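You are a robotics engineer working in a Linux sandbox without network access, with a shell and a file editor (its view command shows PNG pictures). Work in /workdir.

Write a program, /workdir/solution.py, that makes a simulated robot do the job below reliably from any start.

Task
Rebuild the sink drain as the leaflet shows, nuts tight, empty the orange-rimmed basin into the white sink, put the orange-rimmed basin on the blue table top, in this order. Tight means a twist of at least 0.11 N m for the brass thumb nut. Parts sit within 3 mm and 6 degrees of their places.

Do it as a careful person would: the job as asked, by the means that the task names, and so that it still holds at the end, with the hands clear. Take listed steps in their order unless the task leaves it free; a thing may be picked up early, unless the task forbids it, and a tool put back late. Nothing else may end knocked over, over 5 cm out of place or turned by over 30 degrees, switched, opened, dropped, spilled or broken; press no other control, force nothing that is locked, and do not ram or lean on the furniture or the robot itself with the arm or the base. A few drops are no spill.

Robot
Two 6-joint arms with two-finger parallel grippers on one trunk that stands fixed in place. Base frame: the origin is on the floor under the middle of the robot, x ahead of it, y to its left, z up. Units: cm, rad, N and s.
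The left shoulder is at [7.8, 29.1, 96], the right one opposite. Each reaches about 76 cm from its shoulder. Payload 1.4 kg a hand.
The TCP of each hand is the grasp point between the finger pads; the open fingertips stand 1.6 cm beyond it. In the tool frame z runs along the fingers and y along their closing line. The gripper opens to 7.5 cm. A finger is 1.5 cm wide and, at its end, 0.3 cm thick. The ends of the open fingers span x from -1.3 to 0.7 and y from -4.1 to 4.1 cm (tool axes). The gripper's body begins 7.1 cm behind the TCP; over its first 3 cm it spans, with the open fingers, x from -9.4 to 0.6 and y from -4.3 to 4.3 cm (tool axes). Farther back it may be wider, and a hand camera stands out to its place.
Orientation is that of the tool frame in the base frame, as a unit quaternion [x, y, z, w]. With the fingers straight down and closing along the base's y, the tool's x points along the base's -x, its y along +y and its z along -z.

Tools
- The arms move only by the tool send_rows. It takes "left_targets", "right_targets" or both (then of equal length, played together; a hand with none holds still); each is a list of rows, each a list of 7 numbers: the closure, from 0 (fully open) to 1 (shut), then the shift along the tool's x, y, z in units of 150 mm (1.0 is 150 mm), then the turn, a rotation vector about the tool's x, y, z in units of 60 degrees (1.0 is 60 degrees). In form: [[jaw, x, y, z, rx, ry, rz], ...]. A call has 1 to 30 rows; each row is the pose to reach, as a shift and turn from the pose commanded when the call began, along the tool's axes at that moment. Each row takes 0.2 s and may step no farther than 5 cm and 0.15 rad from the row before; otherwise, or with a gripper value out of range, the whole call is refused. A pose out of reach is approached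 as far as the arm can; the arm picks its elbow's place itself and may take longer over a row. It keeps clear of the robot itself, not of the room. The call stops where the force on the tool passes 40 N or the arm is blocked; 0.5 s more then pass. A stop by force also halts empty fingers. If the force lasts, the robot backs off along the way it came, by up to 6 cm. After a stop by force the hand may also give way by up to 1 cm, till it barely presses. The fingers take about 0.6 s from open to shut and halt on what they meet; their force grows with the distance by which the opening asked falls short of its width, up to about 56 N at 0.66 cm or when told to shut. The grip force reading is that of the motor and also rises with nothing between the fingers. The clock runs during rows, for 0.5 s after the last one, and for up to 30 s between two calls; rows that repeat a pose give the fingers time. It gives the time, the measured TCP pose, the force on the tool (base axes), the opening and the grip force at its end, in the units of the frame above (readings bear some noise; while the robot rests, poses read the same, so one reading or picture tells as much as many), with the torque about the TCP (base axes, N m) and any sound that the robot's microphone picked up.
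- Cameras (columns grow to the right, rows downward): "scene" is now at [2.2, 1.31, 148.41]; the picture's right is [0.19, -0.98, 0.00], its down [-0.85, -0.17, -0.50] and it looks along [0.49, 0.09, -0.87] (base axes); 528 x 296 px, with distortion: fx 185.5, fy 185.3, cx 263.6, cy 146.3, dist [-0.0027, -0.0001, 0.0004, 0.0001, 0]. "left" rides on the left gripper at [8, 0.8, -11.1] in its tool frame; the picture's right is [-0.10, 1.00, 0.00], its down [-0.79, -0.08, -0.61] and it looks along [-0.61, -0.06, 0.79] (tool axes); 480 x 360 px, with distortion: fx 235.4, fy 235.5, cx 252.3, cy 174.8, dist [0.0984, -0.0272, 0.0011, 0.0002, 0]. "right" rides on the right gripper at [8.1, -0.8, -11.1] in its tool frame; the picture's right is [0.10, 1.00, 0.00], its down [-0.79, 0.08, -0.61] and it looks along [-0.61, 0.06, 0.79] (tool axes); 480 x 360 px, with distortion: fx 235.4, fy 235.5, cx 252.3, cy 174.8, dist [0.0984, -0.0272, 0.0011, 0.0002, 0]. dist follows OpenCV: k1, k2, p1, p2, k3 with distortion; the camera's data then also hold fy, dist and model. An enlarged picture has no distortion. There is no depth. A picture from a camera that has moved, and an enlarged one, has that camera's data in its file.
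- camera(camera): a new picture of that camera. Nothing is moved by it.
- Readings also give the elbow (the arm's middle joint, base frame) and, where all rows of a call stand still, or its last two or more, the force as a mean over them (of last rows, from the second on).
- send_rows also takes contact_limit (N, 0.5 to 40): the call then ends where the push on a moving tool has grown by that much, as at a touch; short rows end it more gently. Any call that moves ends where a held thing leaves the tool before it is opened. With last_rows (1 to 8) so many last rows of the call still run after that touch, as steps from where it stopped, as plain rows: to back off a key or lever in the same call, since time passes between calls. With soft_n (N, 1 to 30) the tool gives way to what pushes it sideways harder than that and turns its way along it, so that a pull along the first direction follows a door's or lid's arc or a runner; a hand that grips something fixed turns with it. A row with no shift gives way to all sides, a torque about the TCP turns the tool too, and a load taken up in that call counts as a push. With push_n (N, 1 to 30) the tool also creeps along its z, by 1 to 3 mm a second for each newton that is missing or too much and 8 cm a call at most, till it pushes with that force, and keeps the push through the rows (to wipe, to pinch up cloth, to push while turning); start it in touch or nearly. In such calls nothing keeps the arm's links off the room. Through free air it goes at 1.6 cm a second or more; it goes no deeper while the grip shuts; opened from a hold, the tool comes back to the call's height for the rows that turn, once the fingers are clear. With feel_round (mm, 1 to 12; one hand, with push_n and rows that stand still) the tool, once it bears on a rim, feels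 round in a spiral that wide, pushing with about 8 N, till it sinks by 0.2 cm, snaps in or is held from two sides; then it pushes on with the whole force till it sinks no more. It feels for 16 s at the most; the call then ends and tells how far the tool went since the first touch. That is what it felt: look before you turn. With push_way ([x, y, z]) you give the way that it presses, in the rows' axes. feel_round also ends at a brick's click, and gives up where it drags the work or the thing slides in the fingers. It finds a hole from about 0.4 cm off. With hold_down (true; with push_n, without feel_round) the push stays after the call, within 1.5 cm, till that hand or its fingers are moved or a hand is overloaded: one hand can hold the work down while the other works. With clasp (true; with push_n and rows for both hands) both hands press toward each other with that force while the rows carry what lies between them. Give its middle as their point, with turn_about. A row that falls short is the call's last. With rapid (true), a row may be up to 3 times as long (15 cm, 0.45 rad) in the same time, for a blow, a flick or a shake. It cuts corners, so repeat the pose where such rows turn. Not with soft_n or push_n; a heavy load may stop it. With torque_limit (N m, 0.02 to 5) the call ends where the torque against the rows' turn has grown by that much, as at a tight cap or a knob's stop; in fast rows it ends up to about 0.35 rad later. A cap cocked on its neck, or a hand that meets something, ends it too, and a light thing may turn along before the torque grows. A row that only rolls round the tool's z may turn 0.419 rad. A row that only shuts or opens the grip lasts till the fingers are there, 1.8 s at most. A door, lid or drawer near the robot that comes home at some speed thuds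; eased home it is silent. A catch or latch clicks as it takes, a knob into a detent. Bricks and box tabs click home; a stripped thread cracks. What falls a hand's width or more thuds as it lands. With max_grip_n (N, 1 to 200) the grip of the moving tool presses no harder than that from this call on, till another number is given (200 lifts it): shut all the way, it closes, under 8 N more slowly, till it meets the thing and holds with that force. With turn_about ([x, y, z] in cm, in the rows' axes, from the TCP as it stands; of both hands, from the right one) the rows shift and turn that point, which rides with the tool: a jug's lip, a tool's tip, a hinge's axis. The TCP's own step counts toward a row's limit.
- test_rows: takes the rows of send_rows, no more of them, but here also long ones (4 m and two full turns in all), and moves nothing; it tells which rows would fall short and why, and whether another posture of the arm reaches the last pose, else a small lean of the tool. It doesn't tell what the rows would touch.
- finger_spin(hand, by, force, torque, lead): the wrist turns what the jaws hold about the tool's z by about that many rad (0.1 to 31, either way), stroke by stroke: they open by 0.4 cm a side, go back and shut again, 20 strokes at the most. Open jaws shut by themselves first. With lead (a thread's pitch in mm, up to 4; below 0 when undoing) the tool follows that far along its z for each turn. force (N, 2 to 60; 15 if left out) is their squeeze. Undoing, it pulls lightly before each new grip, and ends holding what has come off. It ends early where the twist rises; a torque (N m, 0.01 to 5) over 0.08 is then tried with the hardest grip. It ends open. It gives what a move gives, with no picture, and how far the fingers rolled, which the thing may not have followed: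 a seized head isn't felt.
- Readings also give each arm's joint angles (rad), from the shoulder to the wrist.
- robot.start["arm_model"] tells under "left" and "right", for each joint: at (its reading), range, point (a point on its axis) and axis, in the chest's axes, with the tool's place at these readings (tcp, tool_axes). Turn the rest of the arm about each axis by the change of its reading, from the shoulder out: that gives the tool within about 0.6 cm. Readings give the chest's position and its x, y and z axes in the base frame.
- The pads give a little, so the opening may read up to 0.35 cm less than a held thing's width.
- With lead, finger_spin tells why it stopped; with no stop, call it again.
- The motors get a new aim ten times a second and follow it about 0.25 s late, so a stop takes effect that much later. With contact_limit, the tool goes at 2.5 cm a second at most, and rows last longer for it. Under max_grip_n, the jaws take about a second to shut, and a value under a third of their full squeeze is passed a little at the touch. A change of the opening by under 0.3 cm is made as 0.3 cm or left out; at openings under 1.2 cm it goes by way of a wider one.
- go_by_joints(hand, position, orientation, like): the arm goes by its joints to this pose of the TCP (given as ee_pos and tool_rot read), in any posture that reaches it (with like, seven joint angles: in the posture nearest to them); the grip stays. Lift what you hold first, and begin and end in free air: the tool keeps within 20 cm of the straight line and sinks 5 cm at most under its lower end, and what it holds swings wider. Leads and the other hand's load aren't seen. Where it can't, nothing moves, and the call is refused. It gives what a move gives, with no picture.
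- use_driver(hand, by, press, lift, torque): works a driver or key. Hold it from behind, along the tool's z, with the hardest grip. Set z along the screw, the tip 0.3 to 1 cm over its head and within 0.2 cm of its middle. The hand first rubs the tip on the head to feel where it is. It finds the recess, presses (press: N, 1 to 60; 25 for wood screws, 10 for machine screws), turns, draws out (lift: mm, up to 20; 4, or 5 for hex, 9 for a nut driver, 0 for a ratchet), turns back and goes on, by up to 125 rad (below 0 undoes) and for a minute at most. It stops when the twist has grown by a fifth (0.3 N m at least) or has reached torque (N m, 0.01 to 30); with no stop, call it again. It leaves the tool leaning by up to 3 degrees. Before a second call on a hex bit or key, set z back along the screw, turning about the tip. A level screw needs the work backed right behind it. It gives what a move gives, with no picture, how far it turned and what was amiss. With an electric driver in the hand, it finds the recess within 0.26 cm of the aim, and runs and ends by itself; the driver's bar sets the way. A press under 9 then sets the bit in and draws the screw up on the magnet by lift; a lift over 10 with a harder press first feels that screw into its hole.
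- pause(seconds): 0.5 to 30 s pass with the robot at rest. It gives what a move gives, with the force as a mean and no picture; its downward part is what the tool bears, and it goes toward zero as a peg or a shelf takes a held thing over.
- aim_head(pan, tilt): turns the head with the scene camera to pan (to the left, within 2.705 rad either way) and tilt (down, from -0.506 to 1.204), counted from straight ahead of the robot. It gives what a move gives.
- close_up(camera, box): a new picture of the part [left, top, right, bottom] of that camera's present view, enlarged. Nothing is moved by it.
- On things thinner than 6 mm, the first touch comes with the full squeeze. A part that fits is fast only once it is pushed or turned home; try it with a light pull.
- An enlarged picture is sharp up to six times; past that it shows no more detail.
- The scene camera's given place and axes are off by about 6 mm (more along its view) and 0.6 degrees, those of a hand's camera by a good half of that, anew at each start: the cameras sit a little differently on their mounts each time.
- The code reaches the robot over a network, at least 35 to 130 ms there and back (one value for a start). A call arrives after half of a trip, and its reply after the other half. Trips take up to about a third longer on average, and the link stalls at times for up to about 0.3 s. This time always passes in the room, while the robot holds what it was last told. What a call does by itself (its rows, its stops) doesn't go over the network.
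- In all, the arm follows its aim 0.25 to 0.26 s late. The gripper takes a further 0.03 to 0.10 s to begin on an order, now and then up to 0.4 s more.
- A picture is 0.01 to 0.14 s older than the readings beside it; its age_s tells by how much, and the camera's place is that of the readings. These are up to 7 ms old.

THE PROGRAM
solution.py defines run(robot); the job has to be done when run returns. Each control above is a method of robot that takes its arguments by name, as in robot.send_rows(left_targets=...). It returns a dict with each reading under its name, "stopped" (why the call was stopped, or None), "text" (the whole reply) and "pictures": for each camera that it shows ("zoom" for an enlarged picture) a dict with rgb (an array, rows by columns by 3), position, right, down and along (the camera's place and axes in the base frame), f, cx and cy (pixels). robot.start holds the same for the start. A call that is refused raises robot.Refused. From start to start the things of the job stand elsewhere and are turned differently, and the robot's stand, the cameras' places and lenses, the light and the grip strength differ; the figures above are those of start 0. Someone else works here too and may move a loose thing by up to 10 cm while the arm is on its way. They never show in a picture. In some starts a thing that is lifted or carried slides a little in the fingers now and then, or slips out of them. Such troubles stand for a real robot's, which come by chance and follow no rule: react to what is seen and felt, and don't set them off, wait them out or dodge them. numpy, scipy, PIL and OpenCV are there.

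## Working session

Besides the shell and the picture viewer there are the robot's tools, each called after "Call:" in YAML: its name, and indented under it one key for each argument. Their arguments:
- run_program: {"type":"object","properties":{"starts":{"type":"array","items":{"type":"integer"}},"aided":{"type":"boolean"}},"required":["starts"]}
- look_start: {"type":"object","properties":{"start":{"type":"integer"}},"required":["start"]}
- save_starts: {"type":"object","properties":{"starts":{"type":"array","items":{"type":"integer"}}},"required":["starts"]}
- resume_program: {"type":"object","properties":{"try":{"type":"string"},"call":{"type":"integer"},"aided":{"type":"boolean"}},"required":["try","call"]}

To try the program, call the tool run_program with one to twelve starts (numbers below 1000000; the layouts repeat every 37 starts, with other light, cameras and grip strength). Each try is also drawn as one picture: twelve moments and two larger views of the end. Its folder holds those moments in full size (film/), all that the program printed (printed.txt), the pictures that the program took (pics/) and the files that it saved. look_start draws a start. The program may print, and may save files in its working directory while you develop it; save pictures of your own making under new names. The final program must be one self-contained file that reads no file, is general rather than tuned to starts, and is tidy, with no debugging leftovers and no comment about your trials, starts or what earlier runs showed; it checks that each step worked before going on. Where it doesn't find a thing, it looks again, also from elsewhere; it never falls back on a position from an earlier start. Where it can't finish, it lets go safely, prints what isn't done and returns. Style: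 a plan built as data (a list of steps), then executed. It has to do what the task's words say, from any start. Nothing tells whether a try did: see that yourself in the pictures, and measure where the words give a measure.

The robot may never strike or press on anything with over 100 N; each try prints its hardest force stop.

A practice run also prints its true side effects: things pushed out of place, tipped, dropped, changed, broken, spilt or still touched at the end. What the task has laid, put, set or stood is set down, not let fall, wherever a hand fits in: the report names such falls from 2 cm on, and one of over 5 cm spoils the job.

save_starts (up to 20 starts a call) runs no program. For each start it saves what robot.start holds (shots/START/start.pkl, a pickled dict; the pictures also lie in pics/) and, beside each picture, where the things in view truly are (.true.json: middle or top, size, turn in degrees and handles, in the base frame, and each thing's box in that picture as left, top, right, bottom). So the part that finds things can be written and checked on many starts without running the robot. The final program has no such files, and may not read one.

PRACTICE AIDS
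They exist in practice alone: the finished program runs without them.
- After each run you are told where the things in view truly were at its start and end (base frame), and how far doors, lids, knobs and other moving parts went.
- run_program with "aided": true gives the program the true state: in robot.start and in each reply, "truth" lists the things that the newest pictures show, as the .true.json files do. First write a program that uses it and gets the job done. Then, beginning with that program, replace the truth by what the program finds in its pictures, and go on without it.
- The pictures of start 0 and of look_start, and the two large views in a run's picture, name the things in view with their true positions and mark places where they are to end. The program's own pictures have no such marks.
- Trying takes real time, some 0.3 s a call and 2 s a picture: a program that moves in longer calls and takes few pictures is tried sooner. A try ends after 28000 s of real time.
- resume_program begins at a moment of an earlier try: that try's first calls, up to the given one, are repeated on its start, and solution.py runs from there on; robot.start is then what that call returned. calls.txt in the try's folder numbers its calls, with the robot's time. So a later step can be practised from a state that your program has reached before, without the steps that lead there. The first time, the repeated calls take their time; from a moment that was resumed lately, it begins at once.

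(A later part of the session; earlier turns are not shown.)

```bash
cd /workdir/dev; sed -n 1,400p src/e_parts.py
```

```text
# ------------------------------------------------------------------ choosing grips

LEANS = np.r_[-0.35, -0.25, -0.15, np.arange(-0.05, 0.71, 0.05)]
TURNS = np.arange(-1.6, 1.61, 0.2)      # of the hand's heading, from the line of the arm
NEVER = 1000.0


def shown(hand, kind, pose, foot):
    """How far a part lies beyond what the chest hides from the hand's camera at a pose."""
    return past_chest(pose(hand.mount.p), foot) - PARTS[kind].radius


def strain(site, hand, kind, pose, foot):
    """How awkward it is to have the hand at this pose on a part; NEVER if it cannot be there."""
    room = hand.room(pose)
    if room > 0.02:
        room = min(room, hand.room(pose.shifted(UP * (PARTS[kind].height + 2.5))))
    if room <= 0.02:
        return NEVER
    gap = max(PARTS[kind].free_gap, PARTS[kind].grip_gap)
    clear = min(site.clearance(pose, gap, but=foot), site.wrist_clearance(hand, pose))
    if clear < -0.1:
        return NEVER
    eye = pose(hand.mount.p) + UP
    sight = foot + np.linspace(0.15, 0.8, 8)[:, None] * (eye - foot)
    turned = wrap(heading_of(pose) - hand.bearing(foot))
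    again = sum(ramp(abs(wrap(heading_of(pose) - heading_of(past))), 0.8, 0.0)
                for past in hand.failed if level_distance(past.p, foot) < 6.0)
    hidden = 0.6 * ramp(site.off_parts(sight, but=foot), 1.5, -0.5) + ramp(shown(hand, kind, pose, foot), 2.5, 1.5)
    tight = 1.5 * ramp(room, 0.25, 0.02) ** 2 + 2.0 * ramp(clear, 2.0, -0.1) ** 2
    return float(tight + hidden + again + 0.15 * turned ** 2)


def at_studs(site, pose, gap):
    """How awkward it is to have the fingers so near to the drain's studs."""
    return 3.0 * ramp(site.bore_clearance(pose, gap)[1], 0.6, -0.2)


def holding(held, foot, heading):
    """The hand's pose that has a held part upright at a place."""
    R = swing(FINGERS_DOWN @ held.axis, UP) @ FINGERS_DOWN
    R = rot_z(heading - heading_of(Pose(R=R))) @ R
    return Pose(foot - R @ held.p, R)


def headings_at(hand, kind, held, foot, keyed):
    """The headings that a part may be set down with; the grate's holes must meet the studs."""
    if not (keyed and kind == "grate"):
        return hand.bearing(foot) + TURNS
    turned = wrap(np.pi / 2 - (holding(held, foot, 0.0) @ held).yaw - hand.bearing(foot), np.pi)
    return hand.bearing(foot) + np.array([turned, turned - np.copysign(np.pi, turned)])


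def way_in(site, hand, kind, held, target):
    """The best way to put a part in as it is held: its strain, the heading, and the height to let go at."""
    part, best = PARTS[kind], (NEVER, 0.0, 0.0)
    gap = part.grip_gap - 0.45 if part.hollow else 2.4 if kind == "ball" else part.free_gap
    level, least = holding(held, target, hand.bearing(target)), 0.3 if part.back else -0.05
    drop = next((d for d in np.arange(0.1, part.drop + 0.01, 0.1)
                 if site.bore_clearance(level.shifted(UP * (part.seat + d)), gap)[0] > least), None)
    if drop is None:
        return best
    drop = max(drop, 3.0) if kind == "ball" else drop
    for heading in headings_at(hand, kind, held, target, True):
        pose = holding(held, target + UP * (part.seat + drop), heading)
        cost = strain(site, hand, kind, pose, target) + 0.3 * drop
        if cost < best[0] and hand.room(pose.shifted(UP * (3.5 - part.seat - drop))) > 0.02:
            best = min(best, (cost + at_studs(site, pose, gap), heading, part.seat + drop))
    return best


def ball_holds(held):
    """A ball is the same at any lean of the fingers."""
    centre = held(BALL_RADIUS * UP)
    return [Pose(centre, hand_axes(0.0, lean).T) @ Pose(-BALL_RADIUS * UP) for lean in LEANS[4:]]


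def best_grip(site, hand, kind, place, target):
    """The best grip on a part, with which it can be put in if a target is given: its strain, heading and lean."""
    best = (NEVER, 0.0, 0.0)
    for lean in sorted(LEANS, key=lambda lean: abs(lean - 0.35)):
        awkward, onward = 4.0 * (lean - 0.35) ** 2, None
        for heading in hand.bearing(place.p) + TURNS:
            pose = place.with_yaw(0.0) @ grip_pose(kind, heading, lean)
            cost = awkward + strain(site, hand, kind, pose, place.p)
            if cost < best[0] and level_distance(place.p, site.drain) < 7.0:
                cost += at_studs(site, pose, PARTS[kind].free_gap)
            if cost < best[0] and target is not None and kind != "ball":
                if onward is None or kind == "grate":
                    onward = way_in(site, hand, kind, pose.inverse() @ place, target)[0]
                cost += onward
            best = min(best, (cost, heading, lean))
    return best


def best_hand(site, kind, place, target=None):
    """The hand that grips a part best, and that grip; None if neither can."""
    grips = [(best_grip(site, hand, kind, place, target), hand) for hand in site.hands.values()]
    grip, hand = min(grips, key=lambda choice: choice[0][0])
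    return (hand, grip) if grip[0] < NEVER else None


# ------------------------------------------------------------------ taking a part

def askew(site, kind, foot):
    """Whether a part lies down in the bore, where the fingers can get into it."""
    return PARTS[kind].hollow and level_distance(foot, site.drain) < 1.5 and foot[2] < FLOOR_Z - 0.8


def spot_near(view, kind, foot, reach):
    """Where the picture has a part's colour, within reach of where its foot is thought to be."""
    places = grid(foot[:2] - 12, foot[:2] + 12, foot[2], 0.2)
    spot, score = best_patch(places, patch_scores(view, kind, places) * (level_distance(places, foot) < reach))
    return spot if score > 0.4 else foot


def sight_part(site, hand, kind, place, spread):
    """The pose of a part that stands near a place, from the hand's camera; None if it is not there."""
    part = PARTS[kind]
    if askew(site, kind, place.p):
        return Pose(sight_drain(site, hand, hand.look(drum(site.drain, 6.0, 1.5)), site.drain) + (part.seat + 0.3) * UP)
    view = hand.look(drum(place.p, part.radius + 0.5 + 3 * spread, part.height))
    guess = Pose(spot_near(view, kind, place.p, 3.5), place.R) if spread > 0.5 else place
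    others = [drum_solid(Pose(foot), PARTS[other].radius, PARTS[other].height)
              for other, foot in site.loose if level_distance(foot, place.p) > part.radius + 1.5]
    fits = (fit(view, kind, guess, min(spread, most), tilt, lambda points: ~hidden_by(others, view.camera.p, points))
            for most, tilt in ((0.5, 0.03), (1.0, 0.03), (0.5, 0.2)))
    found = next((one for one in fits if one.good(0.45 if kind in ("ring", "ball") or spread < 0.5 else 0.6)), None)
    if found is None or spread > 0.5 and true_tilt(view, kind, found.pose) > 0:
        return None
    if kind != "grate":
        return found.pose
    holes = find_holes(view, found.pose)
    return None if holes is None else found.pose.with_yaw(holes)


def sight_held(hand, view):
    """Bring up to date how the part sits in the hand.  True if the picture shows it."""
    still, slid = (fit(view, hand.load, view.tool @ hand.held, spread, 1e-3 if hand.load == "ball" else tilt)
                   for spread, tilt in ((0.08, 0.012), (0.5, 0.15)))
    found = slid if slid.support > still.support + 0.15 else still
    if found.good(0.4):
        holes = find_holes(view, found.pose) if hand.load == "grate" else None
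        hand.held = view.tool.inverse() @ (found.pose if holes is None else found.pose.with_yaw(holes))
    return found.good(0.4)


def across(hand, point):
    """The direction in which the arm's first joint moves a point outward."""
    return hand.side * rot_z(hand.bearing(point))[:, 1]


def come_over(site, kind, index, target):
    """Choose a hand and a grip, and bring that hand over a loose part.  Gives them and the part's pose."""
    part, place = PARTS[kind], Pose(site.loose[index][1])
    for _ in range(3):
        choice = best_hand(site, kind, place, target) or best_hand(site, kind, place)
        if choice is None and too_far(place.p):
            draw_nearer(site, kind, index)
            raise Trouble("the %s stood too far away" % kind)
        if choice is None:
            raise Trouble("no hand can grip the %s" % kind)
        hand, (_, heading, lean) = choice
        hand.ask_gap(part.free_gap)
        pose = place.with_yaw(0.0) @ grip_pose(kind, heading, lean)
        pose = site.raised(hand, pose.shifted(across(hand, place.p)), max(place.p[2] + part.height, FLOOR_Z) + 3.2)
        while shown(hand, kind, pose, place.p) < 2.5:
            pose = pose.shifted([0.4, 0.0, 0.2])
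        site.travel(hand, pose)
        seen = sight_part(site, hand, kind, place, 1.0)
        if seen is None:
            if kind in HULLS:
                stand_up(site, kind, index)
            raise Trouble("the %s does not stand where it was seen" % kind)
        site.loose[index] = (kind, seen.p)
        pose = seen.with_yaw(0.0) @ grip_pose(kind, heading, lean)
        cost = strain(site, hand, kind, pose, seen.p)
        if kind == "grate" and abs(wrap(seen.yaw - place.yaw, np.pi)) > 0.1 or cost >= NEVER:
            place = Pose(seen.p, rot_z(seen.yaw))
            continue
        return hand, heading, lean, seen
    raise Trouble("no grip on the %s was found" % kind)


def take(site, kind, index, target):
    """Grip a loose part and lift it.  Gives the hand that has it."""
    part = PARTS[kind]
    hand, heading, lean, place = come_over(site, kind, index, target)

    def grip():
        level = Pose(place.p) if place.tilt < 0.08 else place.with_yaw(0.0)
        return level @ grip_pose(kind, heading, lean)

    top = max(part.height, FLOOR_Z - place.p[2]) - part.ends
    for height, slant in ((2.2, 0.6), (1.4, 0.35), (0.8, 0.15), (0.3, 0.0)):
        hand.creep(grip().shifted(UP * (top + height) + slant * across(hand, place.p)))
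        if height == 0.8 and shown(hand, kind, hand.goal, place.p) > 1.5:
            place = sight_part(site, hand, kind, place, 0.3)
            if place is None:
                raise Trouble("the %s is not where it was seen" % kind)
    for height in np.linspace(top + 0.3, -part.press, int((top + 2 * part.press) / 0.8) + 2)[1:]:
        miss = hand.creep(grip().shifted(UP * height), gain=(0.5, 0.5, 0.3))
    if miss[2] < -0.4 - part.press and not askew(site, kind, place.p):
        raise Trouble("the fingers did not get down to the %s" % kind)
    hand.load, hand.held = kind, hand.pose().inverse() @ place
    hand.held.p[1] = -0.5 * part.height * hand.held.axis[1]
    hand.set_gap(part.grip_gap, max_grip_n=200)
    if not hand.holds():
        raise Trouble("the fingers missed the %s" % kind)
    del site.loose[index]
    lift = max(2.0, FLOOR_Z + 2.0 - place.p[2]) * UP
    hand.move(grip().shifted(lift), 4.0, rest=1)
    if not hand.holds():
        raise Trouble("the %s slipped out of the fingers" % kind)
    sight_held(hand, hand.look(drum(place.p + lift - 0.4 * UP, part.radius + 1.2, part.height)))
    return hand


def free_part(hand):
    """Loosen the fingers, higher up if something is in their way."""
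    part, gaps = PARTS[hand.load], [PARTS[hand.load].free_gap]
    if hand.load == "ball":     # slowly, lest it be flicked away; in the cup the fingers shut again behind it
        gaps = [1.95, 2.35, 1.2 if hand.goal(TIP)[2] < FLOOR_Z - 1.0 else part.free_gap]
    for _ in range(3):
        for gap in gaps:
            hand.set_gap(gap)
        if not hand.holds():
            return
        hand.set_gap(part.grip_gap)
        hand.creep(hand.goal.shifted(0.5 * UP))
    raise Trouble("the fingers do not come free of the %s" % hand.load)


def let_go(site, hand, height):
    """Free the part and draw the fingers up to a height."""
    if hand.load is not None:
        free_part(hand)
    hand.load = None
    site.rise(hand, height)


def set_aside(site, hand, target=None):
    """Stand the held part on the sink's floor, where it can be gripped anew for putting it in."""
    kind, part = hand.load, PARTS[hand.load]
    choices = []
    for angle in np.radians([180, 150, 210, 120, 240, 90, 270, 65]):
        foot = site.drain + (FLANGE_RADIUS + 1.6 + part.radius) * rot_z(angle)[:, 0]
        body = drum(foot, part.radius, part.height)
        if min(site.off_furniture(body), site.off_parts(body) - 1.5) > 1.0:
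            cost, heading = min((strain(site, hand, kind, holding(hand.held, foot, h), foot), h)
                                for h in headings_at(hand, kind, hand.held, foot, False))
            if cost < NEVER:
                yaw = (holding(hand.held, foot, heading) @ hand.held).yaw
                onward = best_hand(site, kind, Pose(foot, rot_z(yaw)), target) if target is not None else None
                choices.append((cost + (20.0 if onward is None else onward[1][0]), heading, foot))
    if not choices:
        raise Trouble("there is no place to set the %s down" % kind)
    _, heading, foot = min(choices, key=lambda choice: choice[0])
    site.travel(hand, holding(hand.held, foot + 2.2 * UP + 0.6 * across(hand, foot), heading))
    sight_held(hand, hand.look(drum(foot + 2.2 * UP, part.radius + 1.8, part.height)))
    for height, slant, gain in ((1.4, 0.3, 0.5), (0.7, 0.1, 0.5), (0.25, 0.0, 0.3), (-0.15, 0.0, 0.0)):
        hand.creep(holding(hand.held, foot + height * UP + slant * across(hand, foot), heading), hand.held.p, gain)
    let_go(site, hand, FLOOR_Z + part.height + 3.0)
    site.loose.append((kind, foot))


# ------------------------------------------------------------------ drawing a far part nearer

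WITHIN_REACH = 58.0     # from an arm's root
SHUT_HAND = np.vstack([finger_points(0.0)[finger_points(0.0)[:, 2] < -1.0], BODY_POINTS * [1, 0.68, 1]])


def too_far(foot):
    return min(level_distance(foot, arm_root(side)) for side in SIDE.values()) > WITHIN_REACH


def way_nearer(site, hand, kind, foot):
    """Shifts that take a part a short way over the table, toward an arm and round what stands there."""
    def cost(spot):
        clear = min(site.off_furniture(spot[None]), site.off_parts(spot[None])) - PARTS[kind].radius
        return level_distance(spot, arm_root(hand.side)) + 3.0 * max(0.0, 1.0 - clear)

    way = [np.r_[foot[:2], TABLE_Z]]
    for _ in range(8):
        way.append(min(way[-1] + circle(0.5, n=24), key=cost))
    return np.array(way) - way[0]


def laid_on(site, hand, kind, foot, rolls):
    """The hand's best pose on its side, with the shut fingers' ends well over a part's top, and its roll."""
    part, outward, way = PARTS[kind], rot_z(hand.bearing(foot)), way_nearer(site, hand, kind, foot)
    edge = foot + (part.height + 0.3) * UP + (0.3 if kind == "grate" else part.radius - 0.35) * outward[:, 0]

    def choice(roll, lean, short):
        pose = Pose(edge - short * outward[:, 0], outward @ hand_axes(0.0, lean) @ rot_z(roll)) @ Pose(-TIP)
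        points = np.vstack([pose(SHUT_HAND) + shift for shift in way[::4]])
        clear = min(site.off_furniture(points), site.off_ground(points), site.off_parts(points))
        margin = min(hand.room(pose), (clear - 0.3) / 10, 0.15)
        return margin - 0.01 * lean - 0.12 * short if margin > 0 else -NEVER, pose, roll

    merit, pose, roll = max((choice(roll, lean, short) for roll in rolls for lean in np.arange(0.7, 1.21, 0.05)
                             for short in (0.0, 0.3, 0.6, 0.9)), key=lambda one: one[0])
    if merit == -NEVER or kind == "ball":
        raise Trouble("no hand reaches the %s" % kind)
    return pose, roll


def draw_nearer(site, kind, index):
    """Draw a part that no hand can grip over the table, stroke by stroke, under the ends of the shut fingers."""
    hand, foot = site.hands["left"], site.loose.pop(index)[1]
    inward = -rot_z(hand.bearing(foot))[:, 0]
    pose, roll = laid_on(site, hand, kind, foot + inward, (1.4, -1.4))
    hand.ask_gap(0.0)
    site.travel(hand, pose.shifted(9.0 * inward + 4.5 * UP))
    try:
        for _ in range(10):
            hand.move(pose.shifted(2.5 * UP), 4.0, rest=1)
            seen = sight_part(site, hand, kind, Pose(foot), 1.0)
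            foot = spot_near(hand.look(drum(foot, 6.0, 0.0)), kind, foot, 5.0) if seen is None else seen.p
            if not too_far(foot):
                break
            pose, way = laid_on(site, hand, kind, foot, [roll])[0], way_nearer(site, hand, kind, foot)
            for height, gain in ((2.0, 0.5), (1.4, 0.5), (0.9, 0.5), (0.5, 0.5), (-0.3, 0.0), (-1.2, 0.0)):
                hand.creep(pose.shifted(height * UP), gain=gain)
            hand.follow([pose.shifted(shift - 1.2 * UP) for shift in way], 2.5, rest=2)
            pose, foot = pose.shifted(way[-1]), foot + way[-1]
    finally:
        site.loose.insert(index, (kind, foot))
        hand.follow([pose.shifted(3.0 * UP), pose.shifted(9.0 * inward + 4.5 * UP)], 5.0)


# ------------------------------------------------------------------ standing a fallen part up

LEAN_RANGE = (-0.55, 0.72)        # of fingers whose ends are at the table
WAISTS = {"cup": 2.0, "funnel": 3.05, "nut": 0.7}       # how far from its foot a fallen part is gripped


def resting(kind, R, spot):
    """The pose of a part so turned that rests on the ground, its middle over a spot."""
    return Pose(spot - R @ HULLS[kind].mean(0) * [1, 1, 0] - (HULLS[kind] @ R[2]).min() * UP, R)


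def over_ground(pose, spot):
    return pose.shifted(UP * max(0.0, spot[2] + 0.1 - pose(finger_points(4.0))[:, 2].min()))


def sight_fallen(site, kind, spot, pointing):
    """The pose of a part that has fallen over near a spot, or None.

    Where its ends look alike, the one nearer to the given direction is taken for its top.
    """
    view = site.go_above(spot).look(drum(spot, PARTS[kind].radius + 4.0, PARTS[kind].height))
    spot = spot_near(view, kind, spot, 5.0)
    upright = fit(view, kind, Pose(spot), 0.5, 0.03)
    tilt = true_tilt(view, kind, upright.pose) if upright.good() else LYING[kind]
    if tilt != LYING[kind]:
        return resting(kind, rot_y(tilt), upright.pose.p) if tilt > 0 else None
    yaws = [pointing + yaw for yaw in np.arange(-3, 3, 0.4) if kind == "funnel" or abs(yaw) < 1.5]
    ways = [rot_z(yaw) @ rot_y(LYING[kind]) for yaw in yaws] + [rot_y(np.pi)]
    found = max((fit(view, kind, resting(kind, R, spot), 0.5, (0.15, 0.02)) for R in ways), key=lambda one: one.support)
    return found.pose if found.good(0.5) else None


def turning_grips(hand, kind, place, spot):
    """Grips across a fallen part: the hand's pose, its lean, and the lean that brings the part nearest to upright."""
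    pointing = np.arctan2(place.axis[1], place.axis[0])
    ways = [(pointing, place.tilt), (pointing + np.pi, -place.tilt)]
    if place.tilt > 2.5:
        ways = [(heading, tilt) for heading in hand.bearing(spot) + TURNS for tilt in (np.pi, -np.pi)]
    pads = TIP - min(0.9, 0.4 * PARTS[kind].radius) * np.array([0.4, 0.0, 1.0])
    return [(over_ground(Pose(place(WAISTS[kind] * UP), hand_axes(heading, lean)) @ Pose(-pads), spot),
             lean, np.clip(lean + tilt, *LEAN_RANGE))
            for heading, tilt in ways for lean in np.linspace(*LEAN_RANGE, 14)]


def turning_place(site, hand, name, lean):
    """A free spot on the table and a heading at which the hand can lean as asked, and far the other way too."""
    def cost(spot, heading):
        strains = [strain(site, hand, name, over_ground(Pose(spot, hand_axes(heading, one)) @ Pose(-TIP), spot), spot)
                   for one in (lean, *LEAN_RANGE)]
        return strains[0] + np.minimum(strains, 5.0).sum()

    low = (max(30.0, site.drain[0] - TABLE_FRONT + 10.0), site.drain[1] + SINK_OUTER[1] + 7.0)
    spots = [spot for spot in grid(low, (48.0, site.drain[1] + TABLE_SIDE - 12.0), TABLE_Z, 3.0).reshape(-1, 3)
             if min(site.off_parts(spot[None]), site.off_furniture(spot[None])) > PARTS[name].radius + 3.0]
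    return min(((cost(spot, heading), heading, spot) for spot in spots for heading in hand.bearing(spot) + TURNS[2::3]),
               key=lambda choice: choice[0], default=(NEVER, None, None))


def turn_over(site, kind, place, spot):
    """Grip a fallen part with the fingers leaning one way, and set it down with them leaning the other.

    Gives its pose as it is let go, and the spot under it.
    """
    hand, name = site.hands["left"], "fallen cup" if kind == "cup" else kind
    cost, grip, lean = min(((strain(site, hand, name, pose, spot) - 8.0 * abs(last - first), pose, last)
                            for pose, first, last in turning_grips(hand, kind, place, spot)),
                           key=lambda choice: choice[0])
```

```bash
cd /workdir/dev; sed -n 400,772p src/e_parts.py
```

```text
                           key=lambda choice: choice[0])
    more, heading, goal = turning_place(site, hand, name, lean)
    if max(cost, more) > NEVER / 2:
        raise Trouble("the fallen %s cannot be turned upright" % kind)
    size = 2 * PARTS[kind].radius
    hand.ask_gap(PARTS[name].free_gap)
    site.travel(hand, grip.shifted(UP * (size + 2.0) + 0.8 * across(hand, spot)))
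    for height in np.linspace(size + 1.0, -0.15, int(size) + 4):
        slant = 0.2 * max(0.0, height - size / 2)
        hand.creep(grip.shifted(UP * height + slant * across(hand, spot)), gain=(0.5, 0.5, 0.3))
        if height == size + 1.0:
            seen = fit(hand.look(drum(spot, size / 2 + 2.0, size)), kind, place, 0.5, 0.02)
            if seen.good(0.5):
                grip, place = grip.shifted(seen.pose.p - place.p), seen.pose
    hand.load, hand.held = name, hand.pose().inverse() @ place
    hand.set_gap(PARTS[name].grip_gap, max_grip_n=200)
    try:
        hand.move(grip.shifted(2.5 * UP), 4.0)
        turned = resting(kind, hand_axes(heading, lean) @ hand.held.R, goal)
        site.travel(hand, over_ground(turned @ hand.held.inverse(), goal).shifted(2.5 * UP), 9.0)
        for height in (0.7, 0.6, 0.5, 0.4, 0.3):
            hand.creep(hand.goal.shifted(-height * UP), gain=(0.5, 0.5, 0.3))
    finally:
        hand.set_gap(PARTS[name].free_gap)
        hand.load = None
        site.rise(hand, TABLE_Z + size + 2.0)
    return turned, goal


def stand_up(site, kind, index):
    """If a loose part lies on its side or stands on its head, turn it bit by bit till it is upright."""
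    spot, pointing = site.loose[index][1], site.hands["left"].bearing(site.loose[index][1]) + np.pi
    for _ in range(6):
        place = sight_fallen(site, kind, spot, pointing)
        if place is None:
            return
        spot = np.r_[place(HULLS[kind].mean(0))[:2], spot[2]]
        del site.loose[index]
        turned, spot = turn_over(site, kind, place, spot)
        site.loose.insert(index, (kind, spot))
        pointing = np.arctan2(turned.axis[1], turned.axis[0])


# ------------------------------------------------------------------ putting a part in

def sight_drain(site, hand, view, drain):
    """Where the drain is for this picture, the arm's small errors being different in each posture."""
    solids = []
    if hand.load is not None:
        part = PARTS[hand.load]
        solids = [drum_solid(view.tool @ hand.held, part.radius + 0.1, part.height * (hand.load != "grate") + 0.4)]
    found = fit(view, "flange", Pose(drain), 0.3, 0.01, lambda points: ~hidden_by(solids, view.camera.p, points))
    return found.pose.p if found.good(0.5, 0.3) and norm(found.pose.p - site.drain) < 1.2 else drain


# where a part that is caught on its way in is tried next: shifts from its place, x along the hand's heading
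ASIDES = np.vstack([np.zeros(3), circle(0.27, n=6)[[3, 0, 4, 1, 2, 5]], circle(0.5, n=8)[[4, 0, 6, 2, 5, 1, 3, 7]]])


def lower_to(hand, pose_at, height, last):
    """Lower the held part from one height to another.  Gives the height at which it is caught before that, or None."""
    kind = hand.load
    while height > last + 0.01:
        height = max(last, height - (0.5 if height > PARTS[kind].entry - 0.4 else 1.0))
        miss = hand.creep(pose_at(height), hand.held.p, (0.5, 0.5, 0.3))
        if not hand.holds():
            raise Trouble("the %s slipped out of the fingers" % kind)
        if miss[2] < -0.45:
            return height - miss[2] if height - miss[2] > last + 0.6 or kind == "nut" else None
    return None


def lower_in(site, hand, offset, heading, last):
    """Bring the held part over its place and down to a height; where it is caught, lift it and try a little aside."""
    kind, part, drain, aside = hand.load, PARTS[hand.load], site.drain, ASIDES[0]

    def pose_at(height, slant=0.0):
        turned = min(headings_at(hand, kind, hand.held, drain, True), key=lambda h: abs(h - heading))
        foot = drain + offset + rot_z(heading) @ aside + height * UP + slant * across(hand, drain)
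        return holding(hand.held, foot, turned if kind == "grate" else heading)

    start, seen = max(part.entry, STUD_TOP - 0.6), False
    site.travel(hand, pose_at(start + 3.0, 1.0))
    for height, slant in ((2.3, 0.75), (1.7, 0.55), (1.2, 0.35), (0.8, 0.18), (0.45, 0.0)):
        hand.creep(pose_at(start + height, slant), hand.held.p)
        if height in (1.7, 0.8):
            body = drum(drain + offset + UP * (start + height), part.radius, part.height)
            view = hand.look(np.vstack([drum(drain, 6.0, 0.0), body]))
            seen |= sight_held(hand, view)
            drain = sight_drain(site, hand, view, drain)
    if not seen:
        raise Trouble("the %s is not seen in the fingers" % kind)
    caught = lower_to(hand, pose_at, start + 0.45, last)
    for aside in ASIDES[1:]:
        if caught is None:
            break
        hand.move(pose_at(caught + 1.6), 4.0)
        for height in (1.0, 0.6, 0.25):
            hand.creep(pose_at(caught + height), hand.held.p)
        caught = lower_to(hand, pose_at, caught + 0.25, last)
    if caught is not None:
        site.rise(hand, pose_at(start + 2.0)(TIP)[2])
        raise Trouble("the %s does not go in" % kind)
    if kind == "ball":
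        for gain in (0.6, 0.6, 0.0):
            hand.creep(pose_at(last), hand.held.p, (gain, gain, 0.0))


def in_sight(drain, steps, eye, points):
    """Which points the drain's steps do not hide."""
    seen = np.ones(len(points), bool)
    for radius, z in steps:
        share = (drain[2] + z - points[:, 2:]) / (eye[2] - points[:, 2:])
        seen &= (share[:, 0] <= 0) | (level_distance(points + share * (eye - points), drain) < radius - 0.05)
    return seen


def ball_in_cup(view, drain):
    """How far the ball lies from the drain's axis, by where the picture has its orange disc; None if nowhere."""
    middle = drain + (PARTS["ball"].seat + BALL_RADIUS) * UP
    places = grid(middle[:2] - 0.9, middle[:2] + 0.9, middle[2], 0.04).reshape(-1, 1, 3)
    out = BALL_RADIUS * circle(1.0, n=36) @ swing(UP, unit(view.camera.p - middle)).T
    seen = in_sight(drain, BORE + [CUP_MOUTH], view.camera.p, (places + out).reshape(-1, 3)).reshape(len(places), -1)
    inner, outer = (ramp(hue(view.colours_at(places + share * out))[0], -0.3, 0.5) for share in (0.82, 1.07))
    scores = ((inner - outer) * seen).sum(1) / np.maximum(seen.sum(1), 18)
    weights = np.clip(scores - 0.9 * scores.max(), 0, None)
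    return weights @ places[:, 0] / weights.sum() - middle if scores.max() > 0.28 else None


def sight_in_drain(site, hand, kind, offset):
    """A part's pose from its seat, if the hand's camera shows it in or on the drain; else None."""
    part = PARTS[kind]
    view = hand.look(drum(site.drain, 7.0, 1.5))
    drain = sight_drain(site, hand, view, site.drain)
    seat = drain + offset + part.seat * UP

    def fitted(foot, spread, tilt):
        return fit(view, kind, Pose(foot), spread, tilt, lambda points: in_sight(drain, BORE, view.camera.p, points))

    if kind == "ball":
        off = ball_in_cup(view, drain)
        if off is not None:
            return Pose(off)
    else:
        found = fitted(seat, 0.2, 0.04)
        if found.good(0.6, 0.15):
            return found.pose.shifted(-seat)
    places = grid(drain[:2] - 13, drain[:2] + 13, FLOOR_Z, 0.2)
    allowed = (level_distance(places, drain) < 7.5) & (level_distance(places, drain - offset) > 2.0)
    guesses = [seat + height * UP for height in np.linspace(0.6, part.entry - part.seat + 0.3, 3)]
    guesses.append(best_patch(places, patch_scores(view, kind, places) * allowed)[0])
    found = max((fitted(foot, 0.6, 0.25) for foot in guesses), key=lambda one: one.support * (one.seen > 0.3))
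    return found.pose.shifted(-seat) if found.good() else None


def is_seated(kind, off):
    """Whether a pose from a part's seat is as near as a picture can tell."""
    return (off is not None and off.tilt < (0.09 if kind in ("ring", "nut") else 0.05)
            and (-0.75 if kind == "nut" else -0.25) < off.p[2] < 0.65
            and level_distance(off.p, 0.0) < (1.0 if kind == "ball" else 0.5))


def look_into_drain(site, kind, offset):
    """A part's pose from its seat, seen from another side too if need be; None if it is not there."""
    seat, off = site.drain + offset + PARTS[kind].seat * UP, None
    if kind == "ball":
        return sight_in_drain(site, site.go_above(seat), kind, offset)
    hand = site.hands["left" if seat[1] > 0 else "right"]
    for way in ((0.0, 1.0, 23.0), (0.6 * hand.side, 0.95, 23.0)):
        if not is_seated(kind, off) and site.go_to_see(hand, seat, *way):
            off = sight_in_drain(site, hand, kind, offset) or off
    return off


def seat_held(site, hand, offset, regrip):
    """Put the held part in and check how it sits, or set it aside for another grip."""
    kind, target = hand.load, site.drain + offset
    holds = ball_holds(hand.held) if kind == "ball" else [hand.held]
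    (cost, heading, last), held = min(((way_in(site, hand, kind, h, target), h) for h in holds), key=lambda way: way[0])
    if cost >= NEVER or regrip:
        set_aside(site, hand, target)
        raise Trouble("the %s needs another grip" % kind)
    hand.held = held
    lower_in(site, hand, offset, heading, last)
    let_go(site, hand, FLOOR_Z + 6.0)
    if kind != "ball" and not is_seated(kind, sight_in_drain(site, hand, kind, offset)):
        raise Trouble("the %s is not seated" % kind)


def take_up(site, kind, offset, doubt):
    """Get a part into a hand, and give that hand; None if the part, being in doubt, is found to be seated."""
    site.survey()
    off = look_into_drain(site, kind, offset) if doubt and site.misses(kind) else None
    if is_seated(kind, off):
        return None
    if off is not None and kind in ("funnel", "sieve") and level_distance(off.p, 0.0) < 1.2 and off.p[2] < 1.8:
        nudge_in(site, kind, off)
        raise Trouble("the %s hangs in the drain" % kind)
    if off is not None:
        site.loose.append((kind, site.drain + offset + PARTS[kind].seat * UP + off.p))
    if not any(other == kind for other, _ in site.loose):
        site.search(kind)
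    choices = [(too_far(foot), level_distance(foot, site.drain), k)
               for k, (other, foot) in enumerate(site.loose) if other == kind]
    if not choices:
        raise Trouble("the %s was not found" % kind)
    index = min(choices)[-1]
    if askew(site, kind, site.loose[index][1]):
        set_aside(site, take(site, kind, index, None), site.drain + offset)
        index = len(site.loose) - 1
    return take(site, kind, index, site.drain + offset)


def put_in(site, kind, offset=MIDDLE, finish=None):
    """Fetch a part, seat it at an offset from the drain's middle and finish the work on it; try again if need be."""
    hand, tries = None, 0
    for one in site.hands.values():
        one.failed = []
    for failures in range(7):
        try:
            if hand is None:
                hand, tries = take_up(site, kind, offset, failures > 0), 0
            if hand is not None:
                tries += 1
                seat_held(site, hand, offset, tries > 2)
            if finish is not None:
                finish(site, offset)
            return site.fitted.append(kind)
        except Trouble as trouble:
            if failures == 6:
                raise
            print("Going at it again, as %s." % trouble)
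            hand = None
            for one in site.hands.values():
                one.failed.append(one.goal)
                if one.holds():
                    hand = one
                else:
                    let_go(site, one, one.goal(TIP)[2] + 2.0 * (one.goal(TIP)[2] < 82))


# ------------------------------------------------------------------ nudging a part in the drain

def on_top(top, heading, aside, height=0.0):
    """The shut fingers' pose on a point, swung so that their ends move aside more than what is above them."""
    pose = Pose(top + 0.3 * UP + 0.1 * rot_z(heading)[:, 0], hand_axes(heading, 0.35)) @ Pose(-TIP)
    return pose.turned(turn(np.cross(aside, UP) / 4.8), top + 5.1 * UP).shifted(height * UP)


def rub(site, kind, spot, begin, end):
    """Press the shut fingers lightly on a spot of a part, given from the drain, and draw them across it."""
    drain = site.drain

    def cost(hand, heading):
        return (max(strain(site, hand, kind, on_top(drain + spot, heading, aside, height), drain)
                    for aside, height in ((begin, 0.0), (end, 0.0), (begin, 5.0)))
                + at_studs(site, on_top(drain + spot, heading, begin), 0.0) + 0.01 * norm(hand.goal.p - drain))

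    hand, heading = min(((hand, heading) for hand in site.hands.values() for heading in hand.bearing(drain) + TURNS),
                        key=lambda choice: cost(*choice))
    if cost(hand, heading) >= NEVER:
        raise Trouble("no hand reaches the %s in the drain" % kind)
    hand.ask_gap(0.0)
    site.travel(hand, on_top(drain + spot, heading, begin, 7.6).shifted(0.8 * across(hand, drain)))
    for height, slant in ((6.8, 0.55), (6.0, 0.35), (5.0, 0.15), (4.0, 0), (3.0, 0), (2.0, 0), (1.2, 0), (0.55, 0)):
        hand.creep(on_top(drain + spot, heading, begin, height).shifted(slant * across(hand, drain)))
        if height == 6.0:
            drain = sight_drain(site, hand, hand.look(drum(drain, 6.0, 1.5)), drain)
    free_lag = hand.lag.copy()
    for aside in [begin] * 2 + list(np.linspace(begin, end, int(norm(end - begin) / 0.25) + 2)) + [end]:
        height = hand.pose()(TIP)[2] - on_top(drain + spot, heading, aside)(TIP)[2]
        hand.creep(on_top(drain + spot, heading, aside, max(height - 0.22, -0.6)), gain=(0.3, 0.3, 0.0))
    hand.lag += 0.6 * (free_lag - hand.lag)     # the press bends the arm outward, and it springs back
    for lift in (0.3, 0.9):
        hand.creep(on_top(drain + spot, heading, end, height + lift), gain=(0.3, 0.3, 0.0))
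    site.rise(hand, FLOOR_Z + 4.0)


def nudge_in(site, kind, off):
    """Draw a part that hangs on the bore's mouth toward the middle, by its high side."""
    part = PARTS[kind]
    high = unit((off.p - part.radius * off.axis) * [1, 1, 0])
    spot = off.with_yaw(0.0)((part.radius - 0.7) * high + part.height * UP) + part.seat * UP
    rub(site, kind, spot, 0.3 * high, -0.6 * high)


def roll_ball(site, off):
    """Roll the ball to the cup's middle under the fingers' ends, which must go twice as far."""
    way = -unit(off)
    rub(site, "ball", (PARTS["ball"].seat + 2 * BALL_RADIUS) * UP,
        -way * min(norm(off), 0.55), way * min(max(norm(off), 2 * norm(off) - 0.55), 0.6))


def centre_ball(site, offset):
    """The ball rolls about in the cup as it lands: see where it lies, and roll it to the middle."""
    for tries_left in range(8, -1, -1):
        off = look_into_drain(site, "ball", offset)
        if not is_seated("ball", off):
            raise Trouble("the ball is not seen in the cup")
        if norm(off.p) < np.interp(tries_left, (0, 5), (0.27, 0.15)):
            return
        if tries_left:
            roll_ball(site, off.p)
    print("The ball lies in the cup, but %.0f mm off its middle." % (10 * norm(off.p)))


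# ------------------------------------------------------------------ tightening a nut

PITCH = 0.08
NUT_GRIP = 26.0         # N; the fingers then slip on the nut long before its thread can strip
NUT_TORQUE = 0.2        # N m


def best_stroke(site, foot):
    """The hand, lean and headings of the widest clockwise stroke about a stud."""
    best = (0.0,)
    for hand in site.hands.values():
        for lean in (0.3, 0.22, 0.38, 0.14, 0.46):
            run = []
            for heading in hand.bearing(foot) + np.arange(1.4, -1.41, -0.1):
                pose = grip_pose("nut", heading, lean).shifted(foot)
                free = hand.room(pose) > 0.08 and site.clearance(pose, 3.2) > 1.2
                run = run + [heading] if free else []
                merit = 0.1 * len(run) - 2 * abs(lean - 0.3) + 0.3 * (hand.name == "left")
                if len(run) > 5 and merit > best[0]:
                    best = (merit, hand, lean, run)
    if len(best) == 1:
        raise Trouble("no hand can turn the nut")
    return best[1:]


def run_down(hand, pose_at, headings):
    """Turn the nut between the fingers, stroke by stroke, till it twice resists the given torque."""
    turned, stops = 0.0, 0
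    while stops < 2:
        if turned > 2 * np.pi * 10:
            raise Trouble("the nut does not get tight")
        poses = [pose_at(heading, -min(0.5, PITCH * turned / (2 * np.pi))) for heading in headings]
        hand.ask_gap(PARTS["nut"].free_gap)
        back = [pose for pose, heading in zip(poses, headings) if heading > heading_of(hand.goal)][::-1]
        hand.follow([hand.goal] + (back or poses[:1]), 12.0)
        hand.creep(poses[0])
        hand.ask_gap(0.0)
        whole = hand.follow(poses, 12.0, max_grip_n=NUT_GRIP, torque_limit=NUT_TORQUE)
        if not 1.3 < hand.gap < 2.0:
            raise Trouble("the nut is not between the fingers")
        turned += headings[0] - heading_of(hand.pose())
        stops = 0 if whole else stops + 1


def tighten(site, offset):
    """Bring a hand down over the nut on a stud, and turn it tight."""
    part, drain = PARTS["nut"], site.drain
    hand, lean, headings = best_stroke(site, drain + offset - 0.3 * UP)
    middle = headings[len(headings) // 2]

    def pose_at(heading, height, slant=0.0):
        foot = drain + offset + UP * (part.seat + height) + slant * across(hand, drain)
        return grip_pose("nut", heading, lean).shifted(foot)

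    hand.ask_gap(part.free_gap)
    site.travel(hand, pose_at(middle, 3.4, 0.8))
    for height, slant in ((2.5, 0.5), (1.8, 0.25), (1.2, 0.1), (0.6, 0.0), (0.0, 0.0)):
        miss = hand.creep(pose_at(middle, height, slant))
        if height == 1.8:
            drain = sight_drain(site, hand, hand.look(drum(drain, 6.0, 1.5)), drain)
    try:
        if miss[2] < -0.6:
            raise Trouble("the fingers did not get down to the nut")
        run_down(hand, pose_at, headings)
    finally:
        hand.set_gap(part.free_gap, max_grip_n=200)
        site.rise(hand, FLOOR_Z + 6.0)
```

```bash
cd /workdir/dev; cat src/f_basin.py src/g_plan.py
```

```text
# ------------------------------------------------------------------ the basin

BASIN_SHAPE = np.vstack([circle(radius, z, 24)
                         for radius, z in ((BASIN_RADIUS, 10.2), (14.5, BASIN_HEIGHT), (12.2, 5.0), (10.7, 0.0))])
LIP = np.array([14.0, 0.0, 11.5])
BASIN_WEIGHT, USUAL_WATER = 2.5, 4.2        # N
RIM_DEPTH = 5.8
CARRY_Z = 79.0
POUR_Z = 70.0
BRINK, DRY_TILT, FULL_TILT = 0.7, 1.36, 1.55        # no water runs yet; the last has run; the tilt that is aimed for
THROW = np.array([2.8, -0.25, 0.0])         # where the stream lands, from the lip

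# the tilt in each row: poured faster, the stream is wider than the drain; slower, it runs down the basin's wall
POUR_TILTS = np.interp(np.arange(1, 37), (0, 2, 4, 21, 30, 34, 36), (BRINK, 0.785, 0.835, 1.09, 1.28, 1.38, FULL_TILT))

# the grip's angle from the lip, the lip's direction, and how far past the drain the lip is before the tilt begins
POURS = [(grip, direction, ahead) for grip in np.radians([-150, -142, -135, -127])
         for direction in np.radians(np.arange(-97.5, -40, 7.5)) for ahead in (10.0, 4.0)]


def rim_grip(depth=RIM_DEPTH):
    """The tool's pose astride the rim on the basin's x axis, slanting in under its skirt."""
    along = np.array([-np.sin(0.65), 0.0, -np.cos(0.65)])
    closing = np.array([np.cos(0.65), 0.0, -np.sin(0.65)])
    R = np.c_[np.cross(closing, along), closing, along] @ rot_y(-0.36)
    return Pose(np.array([14.2, 0.0, 10.85]) + depth * along, R) @ Pose(-TIP)


def sags(hand, q, basin, water):
    """How far the joints give under the basin at a pose: for its own weight, and for so much water."""
    points, axes, _ = chain(hand.side, q)
    downhill = -basin.R[2, :2] / max(np.sin(basin.tilt), 1e-6)
    gathered = np.interp(basin.tilt, (0, 0.2, 0.4, 1.3), (0, 4.2, 6.1, 10.5))
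    pool = np.r_[downhill * gathered, min(3.3, 0.8 + 3 * basin.tilt)]
    levers = basin([5.5 * UP, pool])[:, None] - hand.errors[6:9] - points
    moments = 0.01 * (levers[..., 0] * axes[:, 1] - levers[..., 1] * axes[:, 0])
    return moments * JOINT_GIVE * [[BASIN_WEIGHT], [water * ramp(basin.tilt, 1.45, 0.95)]]


def basin_margin(site, hand, basin, held):
    """Above 0 where the arm can hold the basin at a pose, and both keep clear of everything."""
    tool = basin @ held.inverse()
    q = hand.joints_for(tool)
    if joint_room(q) < 0:
        return -1.0
    joints = chain(hand.side, q)[0]
    arm = np.vstack([np.linspace(joints[k], joints[k + 1], 6) for k in (1, 2, 3)] + [wrist_points(hand.side, q)])
    shape, body = basin(BASIN_SHAPE), tool(BODY_POINTS)
    command = q - sags(hand, q, basin, USUAL_WATER).sum(0)

    def off_other_arm(points):
        return level_distance(points, arm_root(-hand.side)).min() - 6.5

    clear = min(site.off_tap(np.vstack([shape, body])) - 1.5, site.off_tap(arm) - 5.0, site.before_leaflet(shape).min(),
                off_other_arm(shape), off_other_arm(body) - 1.0, off_other_arm(arm) - 5.0,
                (np.abs(shape) - CHEST).max(1).min(), shape[:, 0].min() - 12.0, body_clearance(tool),
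                body_clearance(forward(hand.side, command)),
                body[:, 2].min() - RIM_Z - 1.5, arm[:, 2].min() - RIM_Z - 6.0,
                np.linalg.norm(shape[:, None] - arm, axis=-1).min() - 5.0)
    return min(joint_room(q), joint_room(command), clear / 15)


def tilted(site, pour, tilt):
    """The basin's pose, its x axis through the grip, that sends the stream into the drain."""
    grip, direction, ahead = pour
    R = rot_z(direction)
    lip = site.drain + R[:, 0] * np.interp(tilt, (0, BRINK, 1.3, FULL_TILT), (ahead + 2.8, 0.0, 0.0, 1.8)) - R @ THROW
    basin = Pose(lip - R @ rot_y(tilt) @ LIP, R @ rot_y(tilt) @ rot_z(grip))
    points = basin(BASIN_SHAPE)
    least = np.maximum(max(POUR_Z, CARRY_Z - 13 * tilt), RIM_Z + 2.5 - 2.0 * np.maximum(0, site.in_sink(points) - 2.0))
    return basin.shifted(UP * (least - points[:, 2]).max())


def between(first, last):
    """Even steps from one pose of the basin to another."""
    return first.steps_to(last, 5.0, 0.25)


def least_margin(site, hand, poses, floor=0.0):
    least, held = 1.0, rim_grip().inverse()
    for pose in poses:
        least = min(least, basin_margin(site, hand, pose, held))
        if least <= floor:
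            break
    return least


def plan_pour(site, hand, foot, tabs):
    """Where to grip the basin and how to tilt it, with the widest margins: the grip's direction and the pour."""
    tilts = (FULL_TILT, 0.0, BRINK, 1.27, 0.98, 0.35)
    pours = [(least_margin(site, hand, (tilted(site, pour, tilt) for tilt in tilts)), pour) for pour in POURS]
    best = (0.0, None)
    for margin, pour in sorted(pours, key=lambda choice: -choice[0]):
        if margin <= best[0]:
            break
        over_sink = tilted(site, pour, 0.0)
        for yaw in np.arange(-np.pi, np.pi, 0.1):
            place = Pose(foot, rot_z(yaw))
            if abs(wrap(yaw - tabs, np.pi)) > 0.6 and hand.room(place @ rim_grip(-4.0)) > 0.05:
                lifted = place.shifted(UP * (CARRY_Z - TABLE_Z))
                merit = (min(margin, least_margin(site, hand, [place, lifted] + between(lifted, over_sink), best[0]))
                         - 0.01 * abs(wrap(yaw - over_sink.yaw)))
                best = (merit, (yaw, pour)) if merit > best[0] else best
    if best[1] is None:
        raise Trouble("the arm cannot pour from where the basin stands")
    return best[1]


def basin_in(site, view):
    """The foot of the basin that a picture shows on the table, or None."""
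    places = grid(site.drain[:2] - (45, 85), site.drain[:2] + (50, 10), TABLE_Z, 0.5)
    foot, score = best_patch(places, patch_scores(view, "basin", places))
    if score < 0.3:
        return None
    found = fit(view, "basin", fit(view, "basin", Pose(foot), 0.8, 0.02).pose, 0.4, 0.02)
    return found.pose.p if found.good() and found.pose.tilt < 0.1 and abs(found.pose.p[2] - TABLE_Z) < 3.5 else None


def find_basin(site):
    for reach in (0, 15):
        view = site.head_view(site.drain[0] + np.array([-25 - reach, 28 + reach]),
                              site.drain[1] + np.array([-68, -15 + reach]), [TABLE_Z, TABLE_Z + BASIN_HEIGHT])
        foot = basin_in(site, view)
        if foot is not None:
            return np.r_[foot[:2], TABLE_Z]
    raise Trouble("the basin was not found")


def grip_basin(site):
    """Shut the right hand on the basin's rim.  Gives the pour that this grip was chosen for."""
    hand = site.hands["right"]
    foot = find_basin(site)
    hand.ask_gap(5.0)
    site.go_to_see(hand, foot + BASIN_HEIGHT * UP, 0.0, 0.8, 36.0)
    view = hand.look()
    foot = basin_in(site, view)
    if foot is None:
        raise Trouble("the basin is not where it was seen")
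    yaw, pour = plan_pour(site, hand, foot, find_tabs(view, foot))
    place = Pose(foot, rot_z(yaw))
    site.travel(hand, place @ rim_grip(-4.0))
    hand.creep(place @ rim_grip(-3.0))
    found = fit(hand.look(), "basin", place, 0.5, 0.01)
    if not found.good(0.5, 0.1) or norm(found.pose.p - place.p) > 2.5:
        raise Trouble("the basin is not where it was seen")
    place = Pose(found.pose.p, place.R)
    for depth in (-1.5, 0.5, 2.5, 4.3, RIM_DEPTH):
        miss = hand.creep(place @ rim_grip(depth))
    site.basin_way, hand.held = [place], hand.pose().inverse() @ place
    hand.set_gap(0.0, rows=3, max_grip_n=200)
    if norm(miss) > 0.8 or not 1.5 < hand.gap < 3.4:
        raise Trouble("the fingers missed the basin's rim")
    hand.load = "basin"
    return pour


def under_load(site, hand, basin, share=1.0):
    """The command with which the arm, bearing a share of the basin's weight, has it at a pose."""
    q = hand.joints_for(basin @ hand.held.inverse())
    if q is None:
        raise Trouble("the basin is out of the arm's reach")
    return forward(hand.side, q - share * sags(hand, q, basin, site.water).sum(0))


def carry(site, poses, shares=1.0):
    """Take the basin through poses, one in each row.  True if the arm was not stopped."""
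    hand = site.hands["right"]
    done = hand.send([under_load(site, hand, *step) for step in zip(poses, np.broadcast_to(shares, len(poses)))])
    if done:
        hand.goal = poses[-1] @ hand.held.inverse()
    elif np.isscalar(shares):
        hand.command = hand.aim = under_load(site, hand, hand.goal @ hand.held)
    return done


def shift_weight(site, first, last, lift=0.0):
    """Change the share of the standing basin's weight that the arm bears.  True if it was not stopped."""
    return all(carry(site, [site.basin_way[0].shifted(UP * lift * ramp(share, 0.67, 1.0)) for share in shares], shares)
               for shares in np.linspace(first, last, 7)[1:].reshape(3, 2))


def carry_to(site, pose, speed=8.0, watch=False):
    """Take the basin to a pose on a straight line, in short calls, between which the grip is checked."""
    hand = site.hands["right"]
    for _ in range(3):
        poses, whole = (hand.goal @ hand.held).steps_to(pose, 0.2 * speed, 0.01 * speed), True
        while poses and whole and hand.holds():
            poses, whole = poses[8:], carry(site, poses[:8])
            if watch:
                sight_basin_held(hand)
        if whole:
            return
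    raise Trouble("the arm was stopped with the basin")


def weigh(site, hand):
    """Tell from how far the joints give how much water the basin holds."""
    q = hand.joints_at(hand.reading())
    own, each_newton = sags(hand, q, hand.pose() @ hand.held, 1.0)
    give = q - hand.joints_at(hand.command) - own
    site.water = max(0.0, float(give @ each_newton / (each_newton @ each_newton)))


def sight_basin_held(hand):
    """See by its far rim how the basin has swung in the fingers, and take that into account."""
    view = hand.look()
    pivot = view.tool(-UP)
    found = fit(view, "basin", view.tool @ hand.held, 0.1, (0.03, 0.1),
                lambda points: np.linalg.norm(points - pivot, axis=1) > 19, pivot)
    held = view.tool.inverse() @ found.pose
    if not found.good(0.3, 0.1) or hand.gap < 1.5 or norm(held.axis - rim_grip().inverse().axis) > 0.25:
        raise Trouble("the basin slid in the fingers")
    hand.held = held


def pour_out(site, pour):
    """Lift the gripped basin, bring it over the sink, and tilt it evenly till it is empty."""
    hand, place = site.hands["right"], site.basin_way[0]
    if not shift_weight(site, 0.0, 1.0, lift=1.2):
        hand.load = None
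        raise Trouble("the arm was stopped as it took the basin's weight")
    for height in (2.5, CARRY_Z - TABLE_Z):
        carry_to(site, place.shifted(UP * height), 3.0, watch=True)
        weigh(site, hand)
    site.basin_way.append(place.shifted(UP * (CARRY_Z - TABLE_Z)))
    for tilt in (0.0, BRINK / 2, BRINK):
        carry_to(site, tilted(site, pour, tilt), watch=True)
        site.basin_way.append(tilted(site, pour, tilt))
    whole = carry(site, [tilted(site, pour, tilt) for tilt in POUR_TILTS])
    site.link.call("pause", seconds=3.0)
    reached = (hand.pose() @ hand.held).tilt
    site.basin_way += [tilted(site, pour, tilt) for tilt in (1.0, 1.28) if tilt < reached]
    sight_basin_held(hand)
    if not whole or (hand.pose() @ hand.held).tilt < DRY_TILT:
        raise Trouble("the basin was not tilted far enough")
    site.water = 0.0


def set_basin_down(site):
    """Take the basin back the way it came, set it down, and draw the fingers off its rim."""
    hand = site.hands["right"]
    if not site.basin_way:
        return
    while len(site.basin_way) > 1:
        carry_to(site, site.basin_way[-1])
        site.basin_way.pop()
    carry_to(site, site.basin_way[0].shifted(UP * 0.3), 3.0)
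    if hand.holds():
        shift_weight(site, 1.0, 0.0)
    hand.load, site.basin_way = None, []
    hand.set_gap(5.0, rows=3)
    hand.move(hand.goal @ rim_grip().inverse() @ rim_grip(-4.0), 5.0)


def empty_basin(site):
    for tries_left in (3, 2, 1, 0):
        try:
            return pour_out(site, grip_basin(site))
        except Trouble as trouble:
            if not tries_left:
                raise
            print("Going at it again, as %s." % trouble)
            set_basin_down(site)


def put_basin_down(site):
    """Set the basin down where it stood, and check that it stands there."""
    set_basin_down(site)
    foot = find_basin(site)
    if abs(foot[1] - site.drain[1]) > TABLE_SIDE - 5 or site.in_sink(foot) > -8:
        raise Trouble("the basin does not stand on the table top")


# ------------------------------------------------------------------ the plan

def clear_hands(site):
    for hand in site.hands.values():
        site.park(hand)


PLAN = [
    ("find the drain", find_drain, ()),
    ("calibrate the right arm", calibrate, ("right",)),
    ("calibrate the left arm", calibrate, ("left",)),
    ("put in the trap cup", put_in, ("cup",)),
    ("put in the float ball and centre it", put_in, ("ball", MIDDLE, centre_ball)),
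    ("put in the seal ring", put_in, ("ring",)),
    ("put in the dip funnel", put_in, ("funnel",)),
    ("put in the hair sieve", put_in, ("sieve",)),
    ("put on the grate", put_in, ("grate",)),
    ("put on the first nut and tighten it", put_in, ("nut", STUDS[0], tighten)),
    ("put on the second nut and tighten it", put_in, ("nut", STUDS[1], tighten)),
    ("empty the basin into the sink", empty_basin, ()),
    ("put the basin on the table top", put_basin_down, ()),
    ("take the hands away", clear_hands, ()),
]


def give_up(site):
    """Set down whatever is held, and take the hands away."""
    for hand in site.hands.values():
        try:
            if hand.name == "right":
                set_basin_down(site)
            if hand.holds():
                set_aside(site, hand)
            hand.load = None
            site.park(hand)
        except Trouble as trouble:
            print("The %s hand is not clear: %s." % (hand.name, trouble))


def run(robot):
    site = Site(robot)
    for done, (_, step, arguments) in enumerate(PLAN):
        try:
            step(site, *arguments)
        except Exception as trouble:        # whatever it is, the hands must not stay as they are
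            give_up(site)
            print("Stopped, as %s.  Not done: %s." % (trouble, "; ".join(name for name, *_ in PLAN[done:])))
            return
```

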